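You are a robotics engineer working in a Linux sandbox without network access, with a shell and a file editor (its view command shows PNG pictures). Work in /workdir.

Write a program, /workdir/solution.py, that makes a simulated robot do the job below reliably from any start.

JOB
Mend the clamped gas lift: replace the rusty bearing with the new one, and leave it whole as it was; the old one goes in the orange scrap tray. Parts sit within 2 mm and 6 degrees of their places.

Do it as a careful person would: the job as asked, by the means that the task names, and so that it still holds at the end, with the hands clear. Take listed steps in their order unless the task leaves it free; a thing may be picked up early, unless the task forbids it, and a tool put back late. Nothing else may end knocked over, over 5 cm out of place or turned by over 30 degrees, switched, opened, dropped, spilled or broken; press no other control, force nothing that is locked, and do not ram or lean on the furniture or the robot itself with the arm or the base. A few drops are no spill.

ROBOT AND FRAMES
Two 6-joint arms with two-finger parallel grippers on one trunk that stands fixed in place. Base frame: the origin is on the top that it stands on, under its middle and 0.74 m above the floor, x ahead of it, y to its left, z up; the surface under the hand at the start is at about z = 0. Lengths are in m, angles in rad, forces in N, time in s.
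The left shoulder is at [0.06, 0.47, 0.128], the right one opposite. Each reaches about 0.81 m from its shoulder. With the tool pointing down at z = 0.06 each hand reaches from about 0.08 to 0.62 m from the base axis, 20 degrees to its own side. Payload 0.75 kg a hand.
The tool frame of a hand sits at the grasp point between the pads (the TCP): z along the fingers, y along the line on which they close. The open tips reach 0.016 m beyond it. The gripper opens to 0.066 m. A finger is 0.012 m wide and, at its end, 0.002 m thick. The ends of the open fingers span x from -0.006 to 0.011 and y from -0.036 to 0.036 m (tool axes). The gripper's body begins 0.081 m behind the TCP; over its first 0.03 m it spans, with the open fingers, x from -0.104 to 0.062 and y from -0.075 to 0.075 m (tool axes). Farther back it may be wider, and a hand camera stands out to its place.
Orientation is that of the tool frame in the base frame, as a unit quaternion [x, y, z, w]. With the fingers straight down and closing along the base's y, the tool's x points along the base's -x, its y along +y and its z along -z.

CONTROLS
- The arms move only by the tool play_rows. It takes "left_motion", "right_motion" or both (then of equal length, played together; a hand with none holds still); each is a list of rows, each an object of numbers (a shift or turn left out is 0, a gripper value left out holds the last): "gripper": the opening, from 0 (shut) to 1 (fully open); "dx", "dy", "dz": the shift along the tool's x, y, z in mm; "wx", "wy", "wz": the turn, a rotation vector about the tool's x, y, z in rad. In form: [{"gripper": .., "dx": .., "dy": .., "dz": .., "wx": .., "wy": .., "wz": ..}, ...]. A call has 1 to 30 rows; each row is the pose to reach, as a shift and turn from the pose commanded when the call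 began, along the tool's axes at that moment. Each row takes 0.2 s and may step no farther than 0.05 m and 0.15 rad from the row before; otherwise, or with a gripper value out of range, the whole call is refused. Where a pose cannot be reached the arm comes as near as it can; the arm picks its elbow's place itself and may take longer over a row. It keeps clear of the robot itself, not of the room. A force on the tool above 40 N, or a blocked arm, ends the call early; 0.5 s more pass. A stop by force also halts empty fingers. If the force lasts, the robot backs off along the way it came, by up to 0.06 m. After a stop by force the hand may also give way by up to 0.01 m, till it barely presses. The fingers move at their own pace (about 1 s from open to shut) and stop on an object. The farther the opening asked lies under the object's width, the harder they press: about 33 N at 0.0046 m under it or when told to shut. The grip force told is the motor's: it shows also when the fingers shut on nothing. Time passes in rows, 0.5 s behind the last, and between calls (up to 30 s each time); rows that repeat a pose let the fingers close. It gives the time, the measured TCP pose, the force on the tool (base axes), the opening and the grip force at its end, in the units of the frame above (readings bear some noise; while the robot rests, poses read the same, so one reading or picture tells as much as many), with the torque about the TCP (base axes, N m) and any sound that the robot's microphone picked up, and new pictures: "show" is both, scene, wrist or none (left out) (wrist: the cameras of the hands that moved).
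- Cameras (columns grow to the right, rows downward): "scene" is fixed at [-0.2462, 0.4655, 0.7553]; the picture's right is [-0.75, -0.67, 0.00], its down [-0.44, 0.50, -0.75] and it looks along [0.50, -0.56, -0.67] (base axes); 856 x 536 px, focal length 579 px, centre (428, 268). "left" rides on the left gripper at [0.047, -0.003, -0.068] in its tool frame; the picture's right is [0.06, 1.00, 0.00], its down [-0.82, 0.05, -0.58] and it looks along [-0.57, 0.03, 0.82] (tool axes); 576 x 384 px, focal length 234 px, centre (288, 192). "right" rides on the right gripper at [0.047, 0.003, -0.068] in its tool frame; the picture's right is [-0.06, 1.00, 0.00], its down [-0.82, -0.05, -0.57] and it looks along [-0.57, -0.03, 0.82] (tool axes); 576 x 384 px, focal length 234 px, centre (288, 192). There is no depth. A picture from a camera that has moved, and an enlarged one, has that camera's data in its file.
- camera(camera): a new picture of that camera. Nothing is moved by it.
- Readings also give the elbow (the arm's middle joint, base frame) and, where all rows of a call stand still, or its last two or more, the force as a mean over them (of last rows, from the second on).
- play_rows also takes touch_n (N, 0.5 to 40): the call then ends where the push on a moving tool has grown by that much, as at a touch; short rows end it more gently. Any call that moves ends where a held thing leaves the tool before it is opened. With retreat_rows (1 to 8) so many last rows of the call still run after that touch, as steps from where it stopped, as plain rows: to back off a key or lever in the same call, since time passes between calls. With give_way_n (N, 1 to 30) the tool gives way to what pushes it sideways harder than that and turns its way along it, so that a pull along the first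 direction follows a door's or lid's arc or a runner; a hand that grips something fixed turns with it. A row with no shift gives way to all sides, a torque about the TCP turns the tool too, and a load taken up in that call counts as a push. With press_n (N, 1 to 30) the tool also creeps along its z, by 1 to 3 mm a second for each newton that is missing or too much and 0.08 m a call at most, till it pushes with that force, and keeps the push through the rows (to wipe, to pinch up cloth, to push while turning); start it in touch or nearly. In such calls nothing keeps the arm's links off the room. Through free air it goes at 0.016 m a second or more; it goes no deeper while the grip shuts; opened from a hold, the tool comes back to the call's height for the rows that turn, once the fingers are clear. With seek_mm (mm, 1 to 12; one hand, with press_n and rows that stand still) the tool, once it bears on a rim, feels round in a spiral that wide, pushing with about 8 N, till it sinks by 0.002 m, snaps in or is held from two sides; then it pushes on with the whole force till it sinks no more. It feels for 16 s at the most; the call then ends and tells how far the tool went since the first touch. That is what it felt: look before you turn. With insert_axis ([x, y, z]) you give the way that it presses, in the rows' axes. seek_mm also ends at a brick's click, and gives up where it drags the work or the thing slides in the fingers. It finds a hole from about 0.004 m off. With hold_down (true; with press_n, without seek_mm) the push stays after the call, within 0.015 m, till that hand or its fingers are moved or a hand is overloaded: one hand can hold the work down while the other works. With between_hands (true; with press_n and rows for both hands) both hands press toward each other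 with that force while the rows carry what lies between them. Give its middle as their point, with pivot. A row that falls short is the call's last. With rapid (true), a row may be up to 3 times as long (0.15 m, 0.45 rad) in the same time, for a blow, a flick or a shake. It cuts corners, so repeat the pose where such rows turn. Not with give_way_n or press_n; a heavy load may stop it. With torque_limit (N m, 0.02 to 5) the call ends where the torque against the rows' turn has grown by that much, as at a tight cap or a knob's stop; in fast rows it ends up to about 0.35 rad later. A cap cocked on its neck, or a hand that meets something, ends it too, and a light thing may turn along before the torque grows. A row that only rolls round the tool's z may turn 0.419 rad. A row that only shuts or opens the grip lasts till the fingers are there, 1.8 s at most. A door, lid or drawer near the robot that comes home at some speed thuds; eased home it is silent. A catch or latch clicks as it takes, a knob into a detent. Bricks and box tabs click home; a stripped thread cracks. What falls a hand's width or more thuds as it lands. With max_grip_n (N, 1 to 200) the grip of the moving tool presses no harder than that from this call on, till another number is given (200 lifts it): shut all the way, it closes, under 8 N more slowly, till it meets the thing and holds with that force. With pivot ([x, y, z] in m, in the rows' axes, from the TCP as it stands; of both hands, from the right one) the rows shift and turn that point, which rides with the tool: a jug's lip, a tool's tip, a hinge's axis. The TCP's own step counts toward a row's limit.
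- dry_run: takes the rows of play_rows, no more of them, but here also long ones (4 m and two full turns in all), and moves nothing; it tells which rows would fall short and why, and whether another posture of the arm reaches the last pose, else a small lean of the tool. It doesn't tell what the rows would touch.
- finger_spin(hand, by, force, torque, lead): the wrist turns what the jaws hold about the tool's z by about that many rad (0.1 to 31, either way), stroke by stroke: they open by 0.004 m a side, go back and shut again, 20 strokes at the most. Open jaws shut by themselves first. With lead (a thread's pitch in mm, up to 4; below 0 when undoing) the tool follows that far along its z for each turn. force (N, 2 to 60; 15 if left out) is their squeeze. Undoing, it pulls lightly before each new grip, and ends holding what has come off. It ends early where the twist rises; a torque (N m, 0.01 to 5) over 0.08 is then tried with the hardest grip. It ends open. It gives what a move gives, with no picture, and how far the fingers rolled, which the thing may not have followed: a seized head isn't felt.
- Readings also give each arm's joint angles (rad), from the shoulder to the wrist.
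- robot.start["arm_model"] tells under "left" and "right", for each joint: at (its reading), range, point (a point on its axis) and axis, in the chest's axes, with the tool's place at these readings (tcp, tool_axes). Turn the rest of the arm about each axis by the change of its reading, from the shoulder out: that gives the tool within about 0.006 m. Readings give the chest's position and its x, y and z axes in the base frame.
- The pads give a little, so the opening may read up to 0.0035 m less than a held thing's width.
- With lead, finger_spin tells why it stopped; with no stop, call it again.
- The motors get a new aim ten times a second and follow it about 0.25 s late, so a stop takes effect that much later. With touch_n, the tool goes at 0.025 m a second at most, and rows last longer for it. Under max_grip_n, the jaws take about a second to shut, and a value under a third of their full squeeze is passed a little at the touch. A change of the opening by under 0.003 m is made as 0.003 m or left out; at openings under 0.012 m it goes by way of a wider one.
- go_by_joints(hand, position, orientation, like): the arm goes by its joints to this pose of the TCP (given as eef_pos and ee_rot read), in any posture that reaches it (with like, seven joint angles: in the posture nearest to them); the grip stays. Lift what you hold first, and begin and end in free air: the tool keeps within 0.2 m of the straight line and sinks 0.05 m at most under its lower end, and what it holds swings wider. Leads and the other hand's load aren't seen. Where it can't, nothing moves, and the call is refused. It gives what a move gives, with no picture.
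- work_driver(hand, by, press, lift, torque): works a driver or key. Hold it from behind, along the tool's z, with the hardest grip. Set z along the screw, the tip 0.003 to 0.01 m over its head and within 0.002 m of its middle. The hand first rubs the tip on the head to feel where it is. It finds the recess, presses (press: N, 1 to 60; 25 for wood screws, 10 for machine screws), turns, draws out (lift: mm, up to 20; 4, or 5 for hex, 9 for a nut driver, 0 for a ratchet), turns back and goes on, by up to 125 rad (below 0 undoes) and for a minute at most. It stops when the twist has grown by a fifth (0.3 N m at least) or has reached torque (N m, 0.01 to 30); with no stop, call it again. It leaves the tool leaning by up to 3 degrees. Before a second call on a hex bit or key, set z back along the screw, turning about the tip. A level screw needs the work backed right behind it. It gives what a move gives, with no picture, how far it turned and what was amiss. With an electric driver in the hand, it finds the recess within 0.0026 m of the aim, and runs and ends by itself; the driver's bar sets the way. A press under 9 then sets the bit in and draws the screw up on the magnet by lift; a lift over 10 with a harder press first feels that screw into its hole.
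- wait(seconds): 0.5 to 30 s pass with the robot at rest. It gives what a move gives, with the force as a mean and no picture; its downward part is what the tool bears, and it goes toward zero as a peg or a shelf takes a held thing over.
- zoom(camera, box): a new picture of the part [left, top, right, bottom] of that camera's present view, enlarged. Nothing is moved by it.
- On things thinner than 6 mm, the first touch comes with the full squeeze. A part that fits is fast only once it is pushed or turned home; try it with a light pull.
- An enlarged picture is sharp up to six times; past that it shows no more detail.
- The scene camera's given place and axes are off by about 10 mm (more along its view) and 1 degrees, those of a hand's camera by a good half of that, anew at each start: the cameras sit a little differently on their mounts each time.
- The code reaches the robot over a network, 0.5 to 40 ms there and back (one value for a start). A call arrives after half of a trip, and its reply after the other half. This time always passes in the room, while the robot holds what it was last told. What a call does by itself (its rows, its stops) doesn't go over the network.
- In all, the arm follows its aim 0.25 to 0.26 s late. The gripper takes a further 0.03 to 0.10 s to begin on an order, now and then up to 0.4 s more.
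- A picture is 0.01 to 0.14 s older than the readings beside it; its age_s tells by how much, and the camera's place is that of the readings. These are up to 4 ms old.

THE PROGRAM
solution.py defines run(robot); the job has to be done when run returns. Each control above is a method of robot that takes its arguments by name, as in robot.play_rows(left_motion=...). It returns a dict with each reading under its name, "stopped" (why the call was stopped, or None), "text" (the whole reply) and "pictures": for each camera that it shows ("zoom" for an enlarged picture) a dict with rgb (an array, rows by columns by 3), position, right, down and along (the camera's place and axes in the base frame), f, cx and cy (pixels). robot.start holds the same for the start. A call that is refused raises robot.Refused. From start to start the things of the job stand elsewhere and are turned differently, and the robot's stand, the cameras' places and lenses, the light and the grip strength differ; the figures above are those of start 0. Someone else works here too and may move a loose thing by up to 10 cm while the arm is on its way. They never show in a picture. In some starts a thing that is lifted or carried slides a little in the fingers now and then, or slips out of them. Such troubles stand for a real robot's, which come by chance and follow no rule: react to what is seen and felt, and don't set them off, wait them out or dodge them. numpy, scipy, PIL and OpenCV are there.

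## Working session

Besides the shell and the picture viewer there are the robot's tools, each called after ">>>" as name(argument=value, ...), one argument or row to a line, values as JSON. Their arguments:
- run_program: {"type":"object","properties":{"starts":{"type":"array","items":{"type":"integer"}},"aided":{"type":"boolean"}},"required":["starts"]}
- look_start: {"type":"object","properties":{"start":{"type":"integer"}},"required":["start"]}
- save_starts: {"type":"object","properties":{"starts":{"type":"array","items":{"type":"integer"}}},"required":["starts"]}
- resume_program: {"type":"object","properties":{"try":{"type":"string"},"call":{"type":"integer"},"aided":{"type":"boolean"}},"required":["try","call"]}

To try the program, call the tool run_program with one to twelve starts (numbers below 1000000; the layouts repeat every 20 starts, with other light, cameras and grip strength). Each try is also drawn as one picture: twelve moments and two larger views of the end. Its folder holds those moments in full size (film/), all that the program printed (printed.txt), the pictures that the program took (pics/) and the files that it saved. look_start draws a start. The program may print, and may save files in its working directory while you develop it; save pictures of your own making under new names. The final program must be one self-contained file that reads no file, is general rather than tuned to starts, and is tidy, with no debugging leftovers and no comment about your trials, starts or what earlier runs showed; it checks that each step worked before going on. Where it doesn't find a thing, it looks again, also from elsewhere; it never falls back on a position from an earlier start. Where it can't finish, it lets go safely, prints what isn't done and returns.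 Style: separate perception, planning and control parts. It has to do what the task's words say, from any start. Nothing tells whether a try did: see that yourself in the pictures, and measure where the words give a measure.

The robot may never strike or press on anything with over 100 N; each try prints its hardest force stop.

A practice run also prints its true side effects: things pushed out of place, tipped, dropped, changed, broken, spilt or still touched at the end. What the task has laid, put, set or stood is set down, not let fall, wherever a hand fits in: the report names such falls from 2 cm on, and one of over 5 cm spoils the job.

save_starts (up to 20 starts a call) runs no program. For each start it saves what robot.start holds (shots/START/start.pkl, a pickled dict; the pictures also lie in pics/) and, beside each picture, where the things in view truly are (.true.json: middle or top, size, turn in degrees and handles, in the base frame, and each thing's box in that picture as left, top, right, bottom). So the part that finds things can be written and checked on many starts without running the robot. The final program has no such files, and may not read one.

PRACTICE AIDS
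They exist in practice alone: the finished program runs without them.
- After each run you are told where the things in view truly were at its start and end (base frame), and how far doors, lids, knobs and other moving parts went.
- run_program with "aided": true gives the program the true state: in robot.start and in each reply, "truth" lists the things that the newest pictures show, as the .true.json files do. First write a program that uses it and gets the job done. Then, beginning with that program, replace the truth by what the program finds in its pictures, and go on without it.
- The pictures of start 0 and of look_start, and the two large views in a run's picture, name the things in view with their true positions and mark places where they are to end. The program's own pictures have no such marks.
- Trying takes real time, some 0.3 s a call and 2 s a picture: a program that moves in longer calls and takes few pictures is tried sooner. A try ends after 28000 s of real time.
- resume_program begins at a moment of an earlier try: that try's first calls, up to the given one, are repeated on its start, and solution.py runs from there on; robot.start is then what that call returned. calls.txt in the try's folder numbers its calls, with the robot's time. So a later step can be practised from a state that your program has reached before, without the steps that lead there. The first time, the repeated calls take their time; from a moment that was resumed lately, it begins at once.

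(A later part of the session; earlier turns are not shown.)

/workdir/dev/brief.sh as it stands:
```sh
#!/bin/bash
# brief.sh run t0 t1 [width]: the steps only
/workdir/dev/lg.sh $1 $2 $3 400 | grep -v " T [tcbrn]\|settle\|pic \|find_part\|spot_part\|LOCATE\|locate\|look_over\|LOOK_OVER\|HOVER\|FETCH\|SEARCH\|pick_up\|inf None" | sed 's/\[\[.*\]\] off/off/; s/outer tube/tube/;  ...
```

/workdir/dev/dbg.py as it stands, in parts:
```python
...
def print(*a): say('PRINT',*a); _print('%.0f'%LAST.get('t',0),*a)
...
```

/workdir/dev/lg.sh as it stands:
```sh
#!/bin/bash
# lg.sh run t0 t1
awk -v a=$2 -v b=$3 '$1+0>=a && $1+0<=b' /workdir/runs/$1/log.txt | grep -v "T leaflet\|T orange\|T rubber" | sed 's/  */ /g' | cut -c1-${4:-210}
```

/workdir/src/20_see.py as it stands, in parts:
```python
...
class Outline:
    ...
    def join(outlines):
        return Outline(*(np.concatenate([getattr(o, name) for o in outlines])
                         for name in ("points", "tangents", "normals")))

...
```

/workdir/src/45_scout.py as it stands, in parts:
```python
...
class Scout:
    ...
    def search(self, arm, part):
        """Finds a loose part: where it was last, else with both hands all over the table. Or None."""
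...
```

View /workdir/m.png

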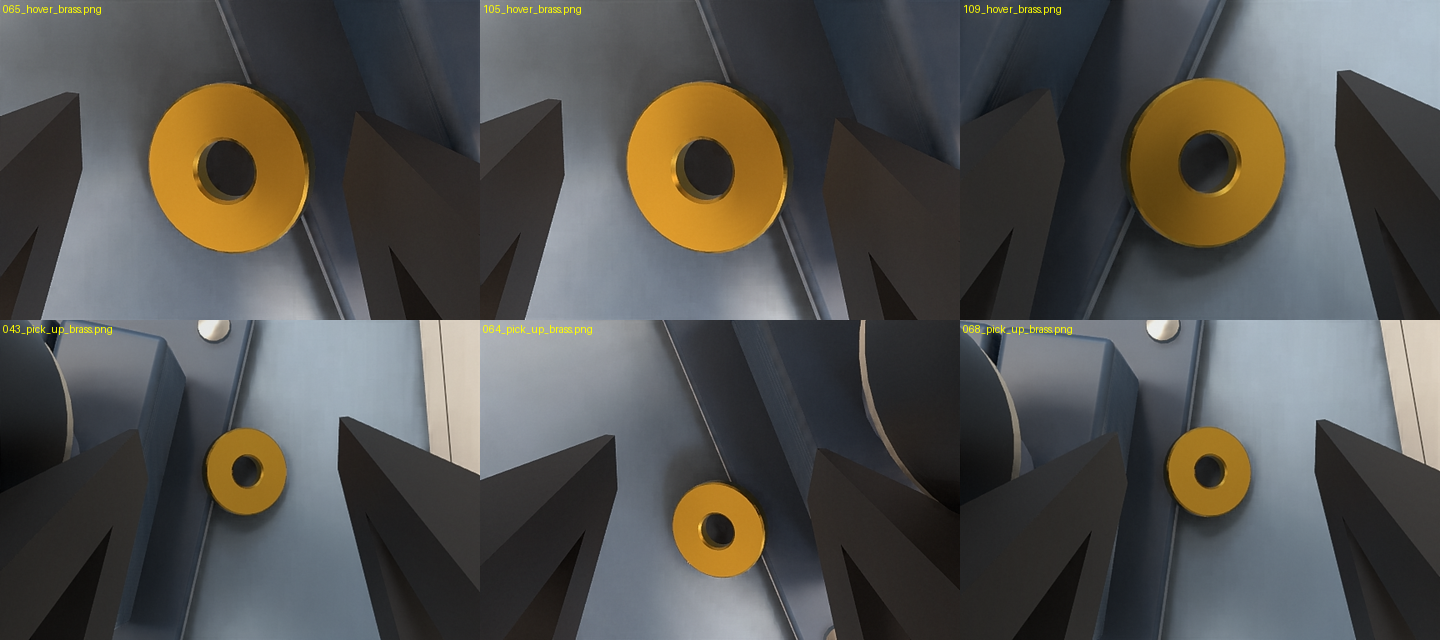

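```bash
cd /workdir; cat > dev/slips.py <<'E'
import re,glob,sys,numpy as np
rows=[]; jobs=0
for pat in sys.argv[1:]:
  for f in sorted(glob.glob(f'/workdir/runs/{pat}_*/log.txt')):
    L=open(f).read().split('\n'); jobs+=1
    rod=np.array(re.search(r'T outer tube \[(.*?)\]','\n'.join(L))[1].split(','),float)
    ev=[i for i,l in enumerate(L) if 'PRINT' in l]
    for n,i in enumerate(ev):
        if 'slipped' in L[i] or 'DROPPED' in L[i]:
            name=re.search(r'(retaining cap|brass washer|outer tube|cushion ring|thrust washer|rusty bearing|new bearing)',L[i])[1]
            j=next((k for k in range(i,len(L)) if re.search(r' grip |PRINT|seated .* True',L[k]) and k>i),len(L)); pos=None
            for l in L[max(0,i-6):j]:
                m=re.search(r'T '+name+r' \[(.*?)\] tilt (\d+)',l)
                if m:
                    p=np.array(m[1].split(','),float)
                    if not(name=='thrust washer' and abs(p[2]-.171)<.002): pos=(p-rod*[1,1,0],int(m[2])); 
            more=0
            for k in ev[n+1:]:
                if name in L[k] and L[k].split('Trying')[-1][:12]==L[i].split('Trying')[-1][:12] and 'slipped' not in L[k] and 'DROPPED' not in L[k]: more+=1
                else: stop='Stopped' in L[k]; break
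            t=float(L[i].split()[0]); k2=next((k for k in range(i,len(L)) if 'THREAD' in L[k] or ('LAY_ASIDE' in L[k])),len(L)-2)
            rows.append((f.split('/')[3].replace('start',''),name.split()[0],'D' if 'DROP' in L[i] else 's',pos,more,stop,t))
print(jobs,'jobs',len(rows),'slips')
on=sum(1 for r in rows if r[3] and np.hypot(*r[3][0][:2])<.012 and r[4]==0); print('on rod ok',on)
for r in rows:
    if r[3] and np.hypot(*r[3][0][:2])<.012 and r[4]==0: continue
    p=r[3] and '(%d,%d,%d)t%d'%(*np.round(r[3][0]*1e3),r[3][1])
    print(r[0],r[1][:3],r[2],'%d'%r[6],p,'+%d'%r[4] if r[4] else '','FAIL' if r[5] else '',end='; ')
E
python3 dev/slips.py 025 026 035 038 048 049 050; echo; echo; python3 dev/slips.py 051
```

```text
72 jobs 52 slips
on rod ok 16
025_10 thr s 308 (-20,-298,7)t21 +1 ; 025_10 thr s 491 (197,-501,2)t0  ; 026_23 new s 465 (-24,-199,10)t2  ; 026_23 cus s 2644 (118,-423,5)t1  ; 026_23 cus s 2670 (118,-423,5)t1  ; 026_23 cus s 2697 (118,-423,4)t1  ; 026_32 thr s 625 (192,-397,2)t0  ; 026_33 cus s 224 None +2 ; 026_33 thr s 401 (54,-401,2)t2  ; 026_33 new s 591 (-74,-287,7)t17  ; 026_33 new s 674 (77,-425,4)t180  ; 026_36 cus s 229 (16,-441,12)t90  ; 026_37 thr s 287 (177,-413,2)t2  ; 026_37 cus s 703 (139,-523,4)t1  ; 035_78 bra s 141 (225,-233,11)t90 +2 FAIL; 038_109 bra s 637 (204,-421,2)t0  ; 048_220 thr s 530 (205,-469,2)t0  ; 048_401 cus s 239 (92,-401,4)t0  ; 048_401 thr s 524 (99,-65,2)t180  ; 048_406 thr s 334 (-2,-77,2)t0  ; 048_406 new s 508 (-56,-240,10)t0  ; 048_407 thr s 465 (122,-401,7)t22  ; 048_407 out s 636 (76,-154,25)t90  ; 048_407 bra s 987 (127,-326,2)t0  ; 048_410 ret s 92 (108,-455,8)t0  ; 049_420 thr s 464 (215,-462,2)t2  ; 049_423 out s 187 (45,-202,25)t90  ; 049_423 out s 235 (55,-203,25)t90  ; 049_423 out s 297 (76,-203,25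)t90  ; 049_423 new s 922 (206,-446,4)t179  ; 049_432 thr s 506 (140,-504,2)t1  ; 049_434 out s 646 (-134,-94,24)t90  ; 050_436 cus s 600 (5,-1,205)t61 +7 FAIL; 050_438 cus s 258 (-22,-234,10)t1  ; 050_443 thr s 615 (-43,-84,2)t0  ; 050_445 thr s 475 (151,-455,2)t0  ; 

6 jobs 44 slips
on rod ok 1
051_444 new D 437 (142,57,4)t180  ; 051_444 new D 547 (-68,-52,12)t90  ; 051_444 thr D 737 (-159,-56,2)t0  ; 051_444 thr D 844 (20,-78,2)t0  ; 051_444 cus D 961 (157,120,12)t90 +1 ; 051_444 cus D 1981 (-107,-65,12)t90  ; 051_444 cus D 2115 (-102,-51,5)t1  ; 051_444 bra D 2313 (63,-71,2)t1  ; 051_444 bra D 2360 (196,-115,12)t90 +2 FAIL; 051_446 new D 452 (27,-90,4)t179  ; 051_446 new D 492 (-68,-95,4)t180  ; 051_446 thr D 610 (84,-12,2)t180  ; 051_446 thr D 664 (107,2,2)t179  ; 051_446 thr s 710 (364,-161,2)t0 +21 FAIL; 051_447 bra s 146 (132,-314,2)t0  ; 051_447 new D 527 (93,-161,13)t90  ; 051_447 new s 601 (161,-151,4)t0  ; 051_447 new D 649 (63,69,4)t180  ; 051_447 thr s 821 (200,-302,2)t1  ; 051_447 thr D 874 (-31,-39,21)t90 +4 FAIL; 051_448 new D 473 (-16,-118,8)t160  ; 051_448 new D 567 (92,-23,4)t1  ; 051_448 thr D 685 (69,273,5)t0 +1 ; 051_448 thr D 947 (39,-75,2)t0 +1 ; 051_448 cus D 1081 (41,83,12)t90  ; 051_448 cus s 1516 (-112,277,4)t0  ; 051_448 cus s 1676 None +12 ; 051_448 cus D 3775 (-633,-198,-620)t57 +8 FAIL; 051_449 new D 410 (-63,68,4)t0  ; 051_449 new D 466 (60,104,4)t180  ; 051_449 thr D 602 (-68,-181,7)t159  ; 051_449 thr D 678 (-2,117,2)t0 +4 ; 051_449 thr s 922 (-93,-82,2)t180  ; 051_449 thr s 984 (-54,-54,2)t0  ; 051_449 cus D 1105 (-18,67,13)t84 +10 ; 051_449 cus D 2603 (-129,90,4)t1  ; 051_449 cus D 2638 (-158,78,5)t0  ; 051_449 bra D 2812 (-124,8,2)t180  ; 051_449 bra D 2865 (29,112,2)t180 +3 ; 051_449 bra s 3056 (33,119,2)t180  ; 051_449 bra s 3113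 (33,120,2)t180  ; 051_449 ret D 3253 (-1303,209,-732)t180 +5 FAIL; 051_460 bra s 131 (47,12,7)t25 +23 FAIL; 
```

```bash
cd /workdir; dev/brief.sh 051_start448 1082 2400 125 | sed 's/cushion ring/ring/; s/Trying to put on the//' | grep -v "seated\|RECOVER\|MOUNT\|LOOK_ON\|search ->\|LAY_ASIDE\|set_down ->\|lay_aside ->\|best_stance.*inf" | sed 's/sink \(True\|False\).*off/sink \1 off/' | cut -c1-105 | head -75
```

```text
1092.1 PICK_UP right ring <[285.6 -12.1 23.3] tilt 90.0 sh 1.00>
1092.1 best_stance right [285.6 -12.1 5.6] 0.034 [362.4 932. -0. ] -> 3.535 az-21/40
1092.1 best_stance left [285.6 -12.1 5.6] 0.034 [362.4 932. -0. ] -> 0.164 az-110/30
1115.9 hover -> <[292.6 -15.3 25.1] tilt 90.0 sh 1.00>
1130.1 sink True off [-0.4 0.6 -1.2] at [292.5 -13.8 8.2] F [-1.3, 1.8, -1.6]
1141.4 grip 22.0 5.7 at [293.1 -14.3 6.7]
1153.8 SET_DOWN left [360. 440. 0.2] az-26/-35 az-26/30
1173.2 sink False off [ 1.4 -0.6 33.2] at [361.4 439.4 8.4] F [-0.2, -1.7, 9.6]
1484.9 PICK_UP right ring <[365.6 437.8 8.6] tilt 0.0 sh 1.00>
1484.9 best_stance left [365.6 437.8 3.6] 0.034 [ -0. 0. 1000.] -> 0.052 az-26/30
1493.9 hover -> <[366.9 437.6 8.7] tilt 0.0 sh 1.00>
1501.5 sink True off [ 0.8 1.2 -0. ] at [366.8 439.2 5.6] F [-1.9, 0.0, -0.1]
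1506.1 grip 21.9 5.7 at [366.3 437.7 3.8]
1515.3 !! play_rows {'stopped': 'stopped in row 24 (left hand): the held thing left the tool; the command
1516.0 PRINT  ring: it has slipped out of the fingers
1587.2 PICK_UP right ring <[304.8 104.6 7.5] tilt 24.9 sh 0.76>
1587.2 best_stance right [304.8 104.6 2.5] 0.034 [-251.9 -337.6 907. ] -> 2.394 az37/40
1587.2 best_stance left [304.8 104.6 2.5] 0.034 [-251.9 -337.6 907. ] -> 1.459 az-121/30
1639.1 hover -> <[292.4 113.1 15.3] tilt 0.0 sh 0.77>
1659.8 sink True off [-0.3 0.7 2.3] at [291.3 113.2 14.6] F [-0.4, -0.9, -0.1]
1671.3 grip 22.8 6.9 at [292. 112.1 10.6]
1675.5 !! play_rows {'stopped': 'stopped in row 4 (right hand): the held thing left the tool; the command
1676.3 PRINT  ring: it has slipped out of the fingers
1748.6 PICK_UP right ring <[221.6 112. 9.6] tilt 20.9 sh 0.79>
1748.6 best_stance right [221.6 112. 4.6] 0.034 [ 212.6 -287.3 933.9] -> 1.896 az54/30
1748.6 best_stance left [221.6 112. 4.6] 0.034 [ 212.6 -287.3 933.9] -> 0.600 az-86/30
1807.4 PRINT  ring: the hand doesn't get to its place
1947.1 PICK_UP right ring <[330.8 220.1 -3.1] tilt 23.5 sh 0.77>
1947.1 best_stance left [330.8 220.1 -8.1] 0.034 [ 117.4 -380.7 917.2] -> 1.119 az-68/30
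1983.7 hover -> <[327.5 207.2 7.2] tilt 20.4 sh 0.65>
2002.3 sink False off [ 0. -2.2 4.7] at [327.2 205.9 8.9] F [-3.3, 0.2, 5.8]
2009.7 grip 16.7 4.8 at [327.1 207.8 8.3]
2012.0 PRINT  ring: the fingers missed it
2158.8 PICK_UP right ring <[318.9 234.3 -5.4] tilt 0.0 sh 0.76>
2158.8 best_stance left [318.9 234.3 -10.4] 0.034 [ -0. 0. 1000.] -> 0.144 az-97/30
2192.9 PRINT  ring: it isn't where it should be
2226.7 PICK_UP right ring <[236.8 251. 9. ] tilt 22.5 sh 0.82>
2226.7 best_stance left [236.8 251. 4. ] 0.034 [-378.9 -56.6 923.7] -> 0.801 az-31/30
2270.7 PRINT  ring: it isn't where it should be
2356.6 PICK_UP right ring <[236.3 250.5 9.3] tilt 24.9 sh 0.77>
2356.6 best_stance left [236.3 250.5 4.3] 0.034 [-414.4 -78.6 906.7] -> 1.204 az-116/30
2389.0 PRINT  ring: it isn't where it should be
```

```bash
cd /workdir && ls && wc -l src/* && cat src/10_base.py src/20_see.py
```

```text
__pycache__
dev
m.png
m2.png
m_031_start13.png
m_031_start7.png
mk.sh
mont.py
old
pics
runs
shots
solution.py
src
start0
  122 src/10_base.py
  434 src/20_see.py
  303 src/30_plan.py
  216 src/40_arm.py
  222 src/45_scout.py
  289 src/50_job.py
 1586 total
"""Mends a clamped gas lift: takes it apart, swaps the rusty bearing for the new one and builds it up again.

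The file has six parts: the things of the job, perception, planning, control, scouting, and the job's steps.
Both hands work leaning forward, so that their cameras look straight down past the pads.
"""
from collections import namedtuple
from contextlib import suppress
from itertools import islice, product

import cv2
import numpy as np
from scipy import ndimage
from scipy.spatial.transform import Rotation

MM = 1e-3
UP = np.array([0.0, 0.0, 1.0])


def turn(vector):
    """The rotation matrix of a rotation vector."""
    return cv2.Rodrigues(np.asarray(vector, float))[0]


def turn_of(matrix):
    """The rotation vector of a rotation matrix."""
    return Rotation.from_matrix(matrix).as_rotvec()


def unit(vectors):
    return vectors / np.linalg.norm(vectors, axis=-1, keepdims=True)


def wrap(angle):
    return (angle + np.pi) % (2 * np.pi) - np.pi


def at_height(point, z):
    return np.array([point[0], point[1], z])


def heading(azimuth):
    return np.array([np.cos(azimuth), np.sin(azimuth), 0.0])


def apart(a, b):
    """The level distance between points."""
    return np.linalg.norm((np.asarray(a) - b)[..., :2], axis=-1)


class Mishap(Exception):
    """A step went wrong, and may be tried again."""


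class Failure(Exception):
    """The job can't go on."""


# ---------------------------------------------------------------------------------------------------------
# The things of the job
# ---------------------------------------------------------------------------------------------------------

class Part:
    """A round part of the lift; its measures are given in mm.

    rims: the outer edges of its top as seen from above, each as radius and depth under the top.
    height, mouth: how far its top lies over its foot, and over where the rod enters it.
    seat: how far its top lies over the rod's tip in the whole lift.
    hold: how far under its top the pads take it.
    flare: how much its radius grows from its rims to its middle.
    sag: how far its weight pulls a hand down.
    doubt: how far off its height may seem in a picture.
    squeeze: the hardest grip that leaves it round, in N.
    underside: the paint round its open end, if it has a right way up."""

    def __init__(self, name, paint, rims, height, mouth, seat, hold, flare=0.0, sag=0, doubt=4.5, squeeze=200,
                 underside=None):
        self.name, self.paint, self.squeeze, self.underside = name, paint, squeeze, underside
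        self.rims = np.array(rims) * MM
        self.radius = self.rims[:, 0].max() + flare * MM
        self.height, self.mouth, self.seat, self.hold = np.array([height, mouth, seat, hold]) * MM
        self.sag, self.doubt = sag * MM, doubt * MM
        self.opening = 2 * self.radius + max(9 * MM, 0.6 * self.radius)
        self.hang = max(self.height - self.hold, 0)


CAP = Part("retaining cap", "red", [(8, 0), (9.5, 1.5)], 16, 16, 8, 11, doubt=2, underside="red")
BRASS = Part("brass washer", "brass", [(11.7, 0), (12, 0.3)], 4, 4, -9, 4)
TUBE = Part("outer tube", "black or sheen", [(23.5, 0.8)], 121, 3, -13, 48, flare=1.5, sag=3, doubt=2,
            underside="white")
RING = Part("cushion ring", "orange", [(12.3, 0), (12.6, 0.3)], 8, 8, -16, 5, squeeze=5)
STEEL = Part("thrust washer", "steel", [(14.2, 0), (14.5, 0.3)], 3, 3, -24, 4.5)
RUSTY = Part("rusty bearing", "rust", [(13, 0)], 6, 5, -28, 4)
NEW = Part("new bearing", "green", [(13, 0)], 6, 5, -28, 4)

COVERS = (CAP, BRASS, TUBE, RING, STEEL)  # what has to come off the rod before the bearing, from the top

ROD_HEIGHT = 0.207
PLATE_SIZE, PLATE_HEIGHT = (0.12, 0.08), 8 * MM
CLAMP_SIZE, CLAMP_HEIGHT = (0.066, 0.05), 43 * MM
BOARD_SIZE, BOARD_HEIGHT = (0.17, 0.09), 6 * MM
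PEGS = np.array([(x, y, 0) for x in (-0.05, 0, 0.05) for y in (-0.025, 0.025)])
TRAY_SIZE, TRAY_HEIGHT, TRAY_FLOOR = (0.13, 0.10), 28 * MM, 4 * MM
LEAFLET_HEIGHT = 0.27
TRUNK = (0, 0, 0.055, 1)  # x, y, radius and top

TABLE_COLOUR = np.array([0.59, 0.65, 0.72])
PAINTS = {  # the ranges of hue, saturation and value, in a light that gives the table its colour
    "red": ((-15, 10), (0.5, 1), (0.2, 9)),
    "orange": ((11, 33), (0.62, 1), (0.25, 9)),
    "rust": ((10, 28), (0.4, 0.8), (0.1, 0.85)),
    "brass": ((33, 56), (0.58, 1), (0.1, 9)),
    "wood": ((24, 50), (0.28, 0.66), (0.25, 9)),
    "green": ((85, 170), (0.18, 1), (0.15, 9)),
    "steel": ((-60, 300), (0, 0.3), (0.1, 9)),
    "black": ((-60, 300), (0, 1), (0, 0.33)),
    "sheen": ((0, 50), (0.04, 0.3), (0, 0.65)),
    "white": ((-30, 90), (0, 0.25), (0.55, 9)),
    "paper": ((-30, 90), (0, 0.25), (0.55, 1.9)),
    "table": ((185, 235), (0.07, 0.45), (0.42, 9)),
}


# ---------------------------------------------------------------------------------------------------------
# Perception
# ---------------------------------------------------------------------------------------------------------

WORK_MIDDLE, WORK_REACH = np.array([0.3, 0.0, 0.0]), 0.45

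Sighting = namedtuple("Sighting", "place axes share")


class View:
    """A picture, with the place and the axes of its camera in the base frame."""

    def __init__(self, picture, gains=None):
        self.rgb = np.asarray(picture["rgb"], np.float32)[..., :3]
        self.focal = float(picture["f"])
        self.middle = np.array([picture["cx"], picture["cy"]], float)
        self.position = np.array(picture["position"], float)
        self.axes = Rotation.from_matrix(
            np.column_stack([picture["right"], picture["down"], picture["along"]])).as_matrix()
        self.gains = self.balance() if gains is None else gains

    def project(self, points):
        local = (np.asarray(points) - self.position) @ self.axes
        return self.middle + self.focal * local[..., :2] / np.maximum(local[..., 2:], 1e-4)

    def on_level(self, points, z):
        """Where the lines of sight to some points meet the height z."""
        rays = points - self.position
        return self.position + rays * (z - self.position[2]) / rays[..., 2:]

    def shows(self, points, margin=2):
        pixels = self.project(points)
        size = np.array(self.rgb.shape[1::-1])
        return np.all((pixels > margin) & (pixels < size - margin), axis=-1)

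    def pixel_size(self, point):
        return float((np.asarray(point) - self.position) @ self.axes[:, 2]) / self.focal

    def sample(self, points, blur=0.0):
        """The colours at a two-dimensional array of points."""
        image = cv2.GaussianBlur(self.rgb, (0, 0), blur) if blur > 0.3 else self.rgb
        pixels = (self.project(points) - 0.5).astype(np.float32)
        return cv2.remap(image, pixels[..., 0], pixels[..., 1], cv2.INTER_LINEAR,
                         borderMode=cv2.BORDER_REPLICATE)

    def balance(self):
        """The gains that give the table, the bluest of the bright surfaces, its own colour."""
        colours = self.rgb[::4, ::4].reshape(-1, 3) + 1
        bright = colours[colours[:, 2] > 0.6 * np.percentile(colours[:, 2], 90)]
        blue = bright[:, 1:].mean(1) / bright[:, 0]
        table = bright[blue > np.percentile(blue, 97) - 0.07]
        return (TABLE_COLOUR / np.median(table, axis=0)).astype(np.float32)

    def painted(self, points, paint):
        """Which of a two-dimensional array of points show a paint; glare counts as a white of value 2."""
        colours = self.sample(points, 0.7)
        glare = colours.min(-1, keepdims=True) > 230
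        tones = cv2.cvtColor(np.where(glare, np.float32(2), colours * self.gains), cv2.COLOR_RGB2HSV)
        tones[..., 0] = (tones[..., 0] + 60) % 360 - 60
        ranges = [np.array(PAINTS[name]).T for name in paint.split(" or ")]
        return np.any([np.all((tones >= low) & (tones <= high), -1) for low, high in ranges], 0) & self.shows(points)


class Outline:
    """Points along an edge, each with the edge's direction and its outward normal."""

    def __init__(self, points, tangents, normals):
        self.points, self.tangents, self.normals = points, tangents, normals

    @staticmethod
    def circle(radius, count=96):
        angles = (np.arange(count) + 0.5) * 2 * np.pi / count
        normals = np.column_stack([np.cos(angles), np.sin(angles), 0 * angles])
        return Outline(radius * normals, np.cross(UP, normals), normals)

    @staticmethod
    def circles(rims):
        return Outline.join([Outline.circle(radius).placed(-below * UP) for radius, below in rims])

    @staticmethod
    def line(start, end, normal, count):
        points = np.linspace(start, end, count)
        return Outline(points, np.tile(unit(points[-1] - points[0]), (count, 1)),
                       np.tile(np.asarray(normal, float), (count, 1)))

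    @staticmethod
    def rectangle(size, corner=4 * MM):
        sides = []
        for across, along in ((0, 1), (1, 0)):
            reach = np.eye(3)[along] * (size[along] / 2 - corner)
            for normal in (np.eye(3)[across], -np.eye(3)[across]):
                middle = normal * size[across] / 2
                sides.append(Outline.line(middle - reach, middle + reach, normal, int(size[along] / (3 * MM))))
        return Outline.join(sides)

    @staticmethod
    def flank(radius, length):
        """A cylinder along z, as it is seen from the side of its x."""
        angles = np.linspace(-0.9, 0.9, 20)
        arc = np.column_stack([np.cos(angles), np.sin(angles), 0 * angles])
        edges = []
        for sign in (-1, 1):
            side = np.array([0, sign, 0])
            edges.append(Outline.line(radius * side - 0.38 * length * UP, radius * side + 0.38 * length * UP, side,
                                      int(16 * length / radius)))
            edges.append(Outline(radius * arc + sign * length / 2 * UP, np.cross(UP, arc), 0 * arc + sign * UP))
        return Outline.join(edges)

    @staticmethod
    def join(outlines):
        return Outline(*(np.concatenate([getattr(o, name) for o in outlines])
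                         for name in ("points", "tangents", "normals")))

    def placed(self, position, axes=np.eye(3)):
        return Outline(position + self.points @ axes.T, self.tangents @ axes.T, self.normals @ axes.T)


def level_grid(middle, half, step):
    offsets = np.arange(-int(half / step), int(half / step) + 1) * step
    x, y = np.meshgrid(offsets, offsets)
    return middle + np.stack([x, y, 0 * x], -1)


def edge_field(view, grid, step, paint=None):
    """How edge-like each grid point is, as the cosine and sine of twice the edge's direction; and its paint."""
    pixel = view.pixel_size(grid[len(grid) // 2, len(grid) // 2])
    image = np.sqrt(view.sample(grid, max(0.8, 0.7 * step / pixel)) + 10)
    dx = cv2.Sobel(image, cv2.CV_32F, 1, 0) / 8
    dy = cv2.Sobel(image, cv2.CV_32F, 0, 1) / 8
    field = np.stack([(dx * dx - dy * dy).sum(-1), 2 * (dx * dy).sum(-1)], -1)
    strength = np.linalg.norm(field, axis=-1, keepdims=True)
    floor = max(12 * np.percentile(strength, 35), 0.004)
    gain = np.sqrt(strength) / (np.sqrt(strength) + np.sqrt(floor)) / (strength + floor)
    painted = view.painted(grid, paint) if paint else np.zeros(grid.shape[:2])
    return np.dstack([field * gain * view.shows(grid)[..., None], painted]).astype(np.float32)


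def edge_scores(field, points, normals, step):
    """How well a field agrees with a level outline that has its paint inside, for its middle at each grid point."""
    half = int(1.03 * np.abs(points[:, :2]).max() / step) + 1
    kernel = np.zeros((2 * half + 1, 2 * half + 1, 3), np.float32)
    nx, ny = normals[:, :2].T
    edge = np.column_stack([nx * nx - ny * ny, 2 * nx * ny, 0 * nx])
    for scale, weights in ((1, edge), (0.97, 0.6 * UP), (1.03, -0.6 * UP)):
        columns, rows = np.round(scale * points[:, :2] / step).astype(int).T + half
        np.add.at(kernel, (rows, columns), weights / len(nx))
    return np.pad(cv2.matchTemplate(field, kernel, cv2.TM_CCORR), half)


def match_outline(view, outline, guess, search, depth, turns, step, paint=None):
    """The place near guess, and the one of some turns, at which an outline agrees best with the picture."""
    shapes = [view.on_level(outline.placed(guess, axes).points, guess[2]) - guess for axes in turns]
    size = apart(shapes, np.zeros(3)).max()
    count = int(size * depth / (view.position[2] - guess[2]) / step + 0.7)
    grid = level_grid(guess, 1.04 * (size + count * step) + search + 3 * step, step)
    field, near = edge_field(view, grid, step, paint), apart(grid, guess) <= search + step
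    best = (-1.0, guess, turns[0])
    for axes, points in zip(turns, shapes):
        for scale in 1 + step / size * np.arange(-count, count + 1):
            scores = edge_scores(field, scale * points, outline.normals @ axes.T, step) * near
            if scores.max() > best[0]:
                seen = grid[np.unravel_index(scores.argmax(), scores.shape)]
                best = (scores.max(), view.position + (seen - view.position) / scale, axes)
    return best[1:]


def trace_edges(view, outline, reach, darker_inside):
    """Looks for the edge near each point of an outline.

    Gives which points have one, and for each the normal of the plane through the camera and that
    edge, and the shift along this normal that brings the point into the plane."""
    step = 0.4 * view.pixel_size(outline.points.mean(0))
    across = np.arange(-int(reach / step) - 10, int(reach / step) + 11) * step
    lines = outline.points[:, None] + across[:, None] * outline.normals[:, None]
    colours = sum(view.sample(lines + k * step * outline.tangents[:, None]) for k in (-6, -3, 0, 3, 6)) / 5
    slope = ndimage.gaussian_filter1d(colours, 2.5, axis=1, order=1)[:, 9:-9]
    slope = slope.mean(-1) if darker_inside else np.linalg.norm(slope, axis=-1)
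    peak = slope[:, 1:-1].argmax(1) + 1
    before, top, after = (slope[np.arange(len(peak)), peak + k] for k in (-1, 0, 1))
    found = (top > 0.5) & (top > before) & (top >= after) & view.shows(outline.points)
    fine = 0.5 * (before - after) / np.minimum(before - 2 * top + after, -1e-6)
    edges = outline.points + (across[9:-9][peak] + step * np.clip(fine, -1, 1))[:, None] * outline.normals
    planes = unit(np.cross(edges - view.position, outline.tangents))
    return found, planes, ((view.position - outline.points) * planes).sum(1)


def robust_solve(rows, values, noise, prior):
    """Solves rows @ x = values, discounting outliers; prior is the expected size of each x."""
    weights = np.ones(len(values))
    for spread in (8, 4, 2, 1, 1, 1):
        normal = rows.T @ (rows * weights[:, None]) + np.diag((noise / np.asarray(prior)) ** 2)
        x = np.linalg.solve(normal, rows.T @ (weights * values))
        weights = 1 / (1 + ((rows @ x - values) / (spread * noise)) ** 2) ** 2
    return x


def fit_outline(view, outline, place, axes, reaches, shift, tilt, darker_inside=False, layers=1):
    """Moves an outline onto its edges, by about shift and tilt at most; tells the share of it that lies on one.

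    Of an outline in several layers, such as the rims of a chamfer, any layer counts. Up to a fifth of it may lie
    outside the picture without loss."""
    start, start_axes = place, axes
    prior = np.concatenate([np.broadcast_to(shift, 3), np.broadcast_to(tilt, 3)])
    noise = 0.7 * view.pixel_size(outline.placed(place, axes).points.mean(0))
    change = np.zeros(6)
    for reach in reaches:
        placed = outline.placed(place, axes)
        found, planes, gaps = trace_edges(view, placed, reach, darker_inside)
        rows = np.hstack([planes, np.cross(placed.points - place, planes)])
        change = robust_solve(rows[found], (gaps + rows @ change)[found], noise, prior)
        place, axes = start + change[:3], turn(change[3:]) @ start_axes
    placed = outline.placed(place, axes)
    found, _, gaps = trace_edges(view, placed, reaches[-1], darker_inside)
    on_edge = (found & (np.abs(gaps) < 1.5 * noise + 0.1 * MM)).reshape(layers, -1).any(0)
    return Sighting(place, axes, float(on_edge.mean() / max(view.shows(placed.points).mean(), 0.8)))


CLEAR_SHARE, FAIR_SHARE = 0.87, 0.75  # of an outline that lies on edges: beyond doubt, and enough to reach for it

UPRIGHT, UPTURNED = [np.eye(3)], [turn([np.pi, 0, 0])]
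LEANING = [turn(np.radians(tilt) * heading(azimuth)) for tilt in (22, 31, 40, 50, 60)
           for azimuth in np.radians(range(0, 360, 20))]
LYING = [turn(np.pi / 2 * heading(azimuth)) for azimuth in np.radians(range(0, 180, 3))]


def tilt_of(axes):
    return np.arccos(np.clip(axes[2, 2], -1, 1))


def turns_like(axes):
    """Which of the four ways of being turned some axes belong to."""
    tilt = np.degrees(tilt_of(axes))
    return UPRIGHT if tilt < 12 else LEANING if tilt < 85 else LYING if tilt < 95 else UPTURNED


def paint_share(view, paint, outlines):
    return view.painted(np.array([outline.points for outline in outlines]), paint).mean()


def rings(face, inner, outer):
    return [Outline.circle(radius, 48).placed(face.place, face.axes) for radius in np.linspace(inner, outer, 5)]


def shades(view, face, inner, outer):
    """The brightness round a face, between two radii."""
    return view.sample(np.array([ring.points for ring in rings(face, inner, outer)])).mean((0, 2)) + 15


def is_mistaken(view, part, face, turns):
    """Whether a face is the wrong end of a part, or that of the other part of much the same size and colour.

    An open end is dark in its middle; the rusty bearing has a row of balls, and the cushion ring has none."""
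    radius = part.radius if turns is UPTURNED else part.rims[0, 0]
    if part.underside:
        middle, border = (shades(view, face, a * radius, b * radius).mean() for a, b in ((0.25, 0.4), (0.82, 0.92)))
        return (middle < 0.7 * border) != (turns is UPTURNED)
    waves = np.abs(np.fft.rfft(shades(view, face, 0.6 * radius, 0.76 * radius)))
    ripple = 2 * waves[6:11].max() / waves[0]
    return ripple < 0.03 if part is RUSTY else ripple > 0.09 and part is RING


def find_face(view, part, guess, search, depth, turns):
    """A part's upper face: it has the part's paint, and a clear rim or another paint round it. Or None."""
    rims, paint = ([(part.radius, 0)], part.underside) if turns is UPTURNED else (part.rims, part.paint)
    outline, radius = Outline.circles(rims), rims[0][0]
    step = max(1.3 * view.pixel_size(guess), 0.16 * MM)
    top, axes = match_outline(view, outline, guess, search, depth, turns, step, paint)
    seen = fit_outline(view, outline, top, axes, (2 * step, 1.5 * step, 1.5 * step), (MM, MM, 0.3 * depth),
                       0.1 if turns is LEANING else 1e-6, layers=len(rims))
    inside = paint_share(view, paint, rings(seen, 0.5 * radius, 0.92 * radius))
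    outside = paint_share(view, paint, rings(seen, 1.15 * part.radius, 1.4 * part.radius))
    if part is STEEL:  # its grey is much like the table's
        least_paint, least_rim = 0.8, 0.6 if turns is UPRIGHT else 0.8
    else:
        least_paint, least_rim = 0.35, 0.7 if outside > 0.5 * inside else 0.58
    return None if inside < least_paint or seen.share < least_rim or is_mistaken(view, part, seen, turns) else seen


def find_flank(view, part, guess, search, depth):
    """The highest point over the middle of a part that lies on its side. Or None."""
    middle = guess - part.radius * UP
    sides = [(axes[:, 2], unit(np.cross(axes[:, 2], view.position - middle))) for axes in LYING]
    turns = [np.column_stack([np.cross(side, axis), side, axis]) for axis, side in sides]
    outline = Outline.flank(part.radius, part.height)
    step = max(1.3 * view.pixel_size(middle), part.height / 80, 0.16 * MM)
    middle, axes = match_outline(view, outline, middle, search, depth, turns, step, part.paint)
    seen = fit_outline(view, outline, middle, axes, (3 * step, 2 * step, 1.5 * step), (MM, MM, 0.3 * depth),
                       (1e-6, 1e-6, 0.1))
    inner = Outline.flank(0.7 * part.radius, 0.6 * part.height).placed(seen.place, seen.axes)
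    least_paint, least_rim = (0.88, 0.4) if part is TUBE else (0.5, 0.6)
    if seen.share < least_rim or paint_share(view, part.paint, [inner]) < least_paint:
        return None
    return seen._replace(place=seen.place + part.radius * UP)


def clearest(sightings):
    return max(filter(None, sightings), key=lambda sighting: sighting.share, default=None)


def find_part(view, part, guess, search, depth, turns=UPRIGHT):
    """A part's top within search of guess and within depth of its height, turned in about one of these ways.

    Its shadow can make a flat part seem to lean, so it counts as flat wherever that fits clearly."""
    if turns is LYING:
        return find_flank(view, part, guess, search, depth)
    flat = find_face(view, part, guess, search, depth, UPRIGHT) if turns is LEANING else None
    if flat and flat.share > CLEAR_SHARE:
        return flat
    return clearest([flat, find_face(view, part, guess, search, depth, turns)])


def shows_washer_under(view, part, top):
    """Whether a thrust washer hangs under a narrower part: its rim then shows round some of the part's."""
    middles = level_grid(top - part.height * UP, 1.3 * MM, 0.15 * MM).reshape(-1, 1, 3)
    inside, outside = (middles + Outline.circle(STEEL.radius + shift).points for shift in (-0.2 * MM, 0.25 * MM))
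    clear = apart(view.on_level(inside, top[2]), top) > part.radius + 0.25 * MM
    edge = np.linalg.norm(view.sample(inside) - view.sample(outside), axis=-1) > 25
    return np.mean(clear & edge & view.painted(inside, STEEL.paint), axis=1).max() > 0.36


def find_rectangle(view, guess, size, search, yaws):
    """The middle and the axes of a nearly level rectangle near guess."""
    outline = Outline.rectangle(size)
    middle, axes = match_outline(view, outline, guess, search, 8 * MM, [turn(yaw * UP) for yaw in yaws], 1.5 * MM)
    return fit_outline(view, outline, middle, axes, (5 * MM, 3 * MM, 2 * MM, 1.5 * MM, 1.2 * MM), 0.01, 0.05)


def find_patch(view, paint, near, within, area, gap=0.0):
    """The patch of a paint, at the height of near, that comes closest to an area; None if none is like it.

    Pieces within gap of each other are one. Its axes follow its longer side; its share tells how close it comes."""
    step = np.sqrt(area) / 30
    grid = level_grid(near, within, step)
    mask = cv2.morphologyEx(view.painted(grid, paint).astype(np.uint8), cv2.MORPH_OPEN, np.ones((3, 3)))
    mask = cv2.morphologyEx(mask, cv2.MORPH_CLOSE, np.ones((5 + 2 * int(gap / step / 2),) * 2))
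    patches = []
    for contour in cv2.findContours(mask, cv2.RETR_EXTERNAL, cv2.CHAIN_APPROX_NONE)[0]:
        ratio = max(cv2.contourArea(cv2.convexHull(contour)), 1) * step ** 2 / area
        middle, (length, width), yaw = cv2.minAreaRect(contour)
        patches.append(Sighting(grid[0, 0] + step * np.append(middle, 0),
                                turn(np.radians(yaw + 90 * (width > length)) * UP), min(ratio, 1 / ratio)))
    return clearest(patch for patch in patches if patch.share > 0.45)


def find_board(view, near=WORK_MIDDLE, within=WORK_REACH):
    return find_patch(view, "wood", at_height(near, BOARD_HEIGHT), within, np.prod(BOARD_SIZE))


def find_tray(view, near=WORK_MIDDLE, within=WORK_REACH, gap=0.0):
    return find_patch(view, "orange", at_height(near, 0.8 * TRAY_HEIGHT), within, np.prod(TRAY_SIZE), gap)


def find_lift(view):
    """The tip of the whole lift's rod, from the red cap on the black tube; None if the view doesn't show them."""
    grid = level_grid(WORK_MIDDLE + ROD_HEIGHT * UP, WORK_REACH, 3 * MM)
    across = 0.7 * TUBE.radius * unit(np.cross(grid - view.position + 1e-6, UP))
    tube = np.mean([view.painted(grid - below * UP + side * across, "black")
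                    for below in (0.03, 0.06, 0.09, 0.12) for side in (-1, 1)], axis=0)
    scores = ndimage.uniform_filter(view.painted(grid, CAP.paint) * tube, 6)
    best = np.unravel_index(scores.argmax(), scores.shape)
    return Sighting(grid[best], np.eye(3), scores[best]) if scores[best] > 0.35 else None


def leaflet_mask(grid, paper, bare):
    """Which grid points show the leaflet or what is drawn on it, from those that show paper and bare table."""
    step = apart(grid[0, 0], grid[0, 1])
    paper = (paper & ~bare & (grid[..., 0] > 0.2)).astype(np.uint8)
    for operation, size in ((cv2.MORPH_CLOSE, 5 * MM), (cv2.MORPH_OPEN, 25 * MM), (cv2.MORPH_CLOSE, 0.08)):
        paper = cv2.morphologyEx(paper, operation, np.ones((1 + 2 * round(size / step / 2),) * 2))
    for contour in cv2.findContours(paper, cv2.RETR_EXTERNAL, cv2.CHAIN_APPROX_NONE)[0]:
        cv2.fillConvexPoly(paper, cv2.convexHull(contour), 1)
    return (paper > 0) & (ndimage.uniform_filter(bare.astype(float), int(0.05 / step)) < 0.4)


def spot_part(view, part, near, within):
    """The places in a wide view where a part may be, the likeliest and nearest first; not those on the leaflet.

    A thin part that stands on its edge shows as no more than a speck on the bare table."""
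    step = max(view.pixel_size(near), MM)
    grid, size = level_grid(near, within + 1.1 * part.radius, step), int(1.6 * part.radius / step)
    rim = Outline.circle(part.rims[-1, 0])
    edges = edge_scores(edge_field(view, grid, step), rim.points, rim.normals, step)
    painted = view.painted(grid, part.paint) | view.painted(grid, part.underside or part.paint)
    paint = ndimage.uniform_filter(painted.astype(float), size)
    paint *= (paint > 0.15) * (edges > 0.36 if part is STEEL else 1)
    bare = view.painted(grid, "table")
    inner, outer = (ndimage.uniform_filter(1.0 - bare, width) for width in (size, 2 * size))
    paint += 0.5 * np.clip(inner - 2 * outer, 0, 0.3) * (inner > 3 * outer)
    scores = (edges + 0.1) * (paint + 0.05) * (paint > 0.015) * ~leaflet_mask(grid, view.painted(grid, "paper"), bare)
    peaks = (scores == ndimage.maximum_filter(scores, int(2 * part.radius / step))) & (scores > 0.03)
    places = grid[peaks]
    return places[np.argsort(apart(places, near) - 0.3 * scores[peaks])][:8]


def map_table(views, step=5 * MM):
    """A grid over the table with a mask of where it is bare, and points on the leaflet, which leans away."""
    grid = level_grid(WORK_MIDDLE, 0.7, step)
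    paper, bare = (np.any([view.painted(grid, paint) for view in views], axis=0) for paint in ("white", "table"))
    paper = leaflet_mask(grid, paper, bare)
    sheet = grid + np.minimum(2.2 * step * paper.cumsum(1), LEAFLET_HEIGHT)[..., None] * UP
    return (grid, ndimage.median_filter(bare, 3)), sheet[::3, ::3][paper[::3, ::3]]


FINGER_CORNER = np.array([-5 * MM, 0.0, 16 * MM])
FINGER_TIP_WIDTH = 10 * MM
PAD_THICKNESS = 0.5 * MM
FINGER_UNDERSIDE = unit(np.array([-0.165, 0.0, -1.0]))


def finger_outline(opening):
    """The tip edge and the lower edge of both pads, in the tool frame."""
    edges = []
    for side in (-1, 1):
        corner = FINGER_CORNER + [0, side * (opening / 2 + PAD_THICKNESS), 0]
        tip = np.array([FINGER_TIP_WIDTH, 0, 0])
        edges.append(Outline.line(corner + 0.1 * tip, corner + 0.9 * tip, [0, -side, 0], 20))
        edges.append(Outline.line(corner + 2 * MM * FINGER_UNDERSIDE, corner + 26 * MM * FINGER_UNDERSIDE,
                                  [0, -side, 0], 24))
    return Outline.join(edges)


def find_fingers(view, tcp, axes, opening):
    """The tool's place and axes as the picture shows them."""
    fingers = finger_outline(opening)
    outline = fingers.placed(tcp, axes)
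    across, along = np.arange(-20, 21, 1.6) * MM, np.arange(-40, 41, 2) * MM
    shifts = np.stack(np.meshgrid(across, across, along), -1).reshape(-1, 3) @ view.axes.T
    points, normals = outline.points[::3], outline.normals[::3]
    inside, outside = (view.sample(shifts[:, None] + points + k * 1.2 * MM * normals, 2).mean(-1) for k in (-1, 1))
    contrast = np.clip((outside - inside) / (outside + inside + 1), 0, 0.4).mean(1)
    return fit_outline(view, fingers, tcp + shifts[contrast.argmax()], axes,
                       (2.5 * MM, 1.5 * MM, MM, 0.6 * MM), 0.02, 0.003, darker_inside=True)
```

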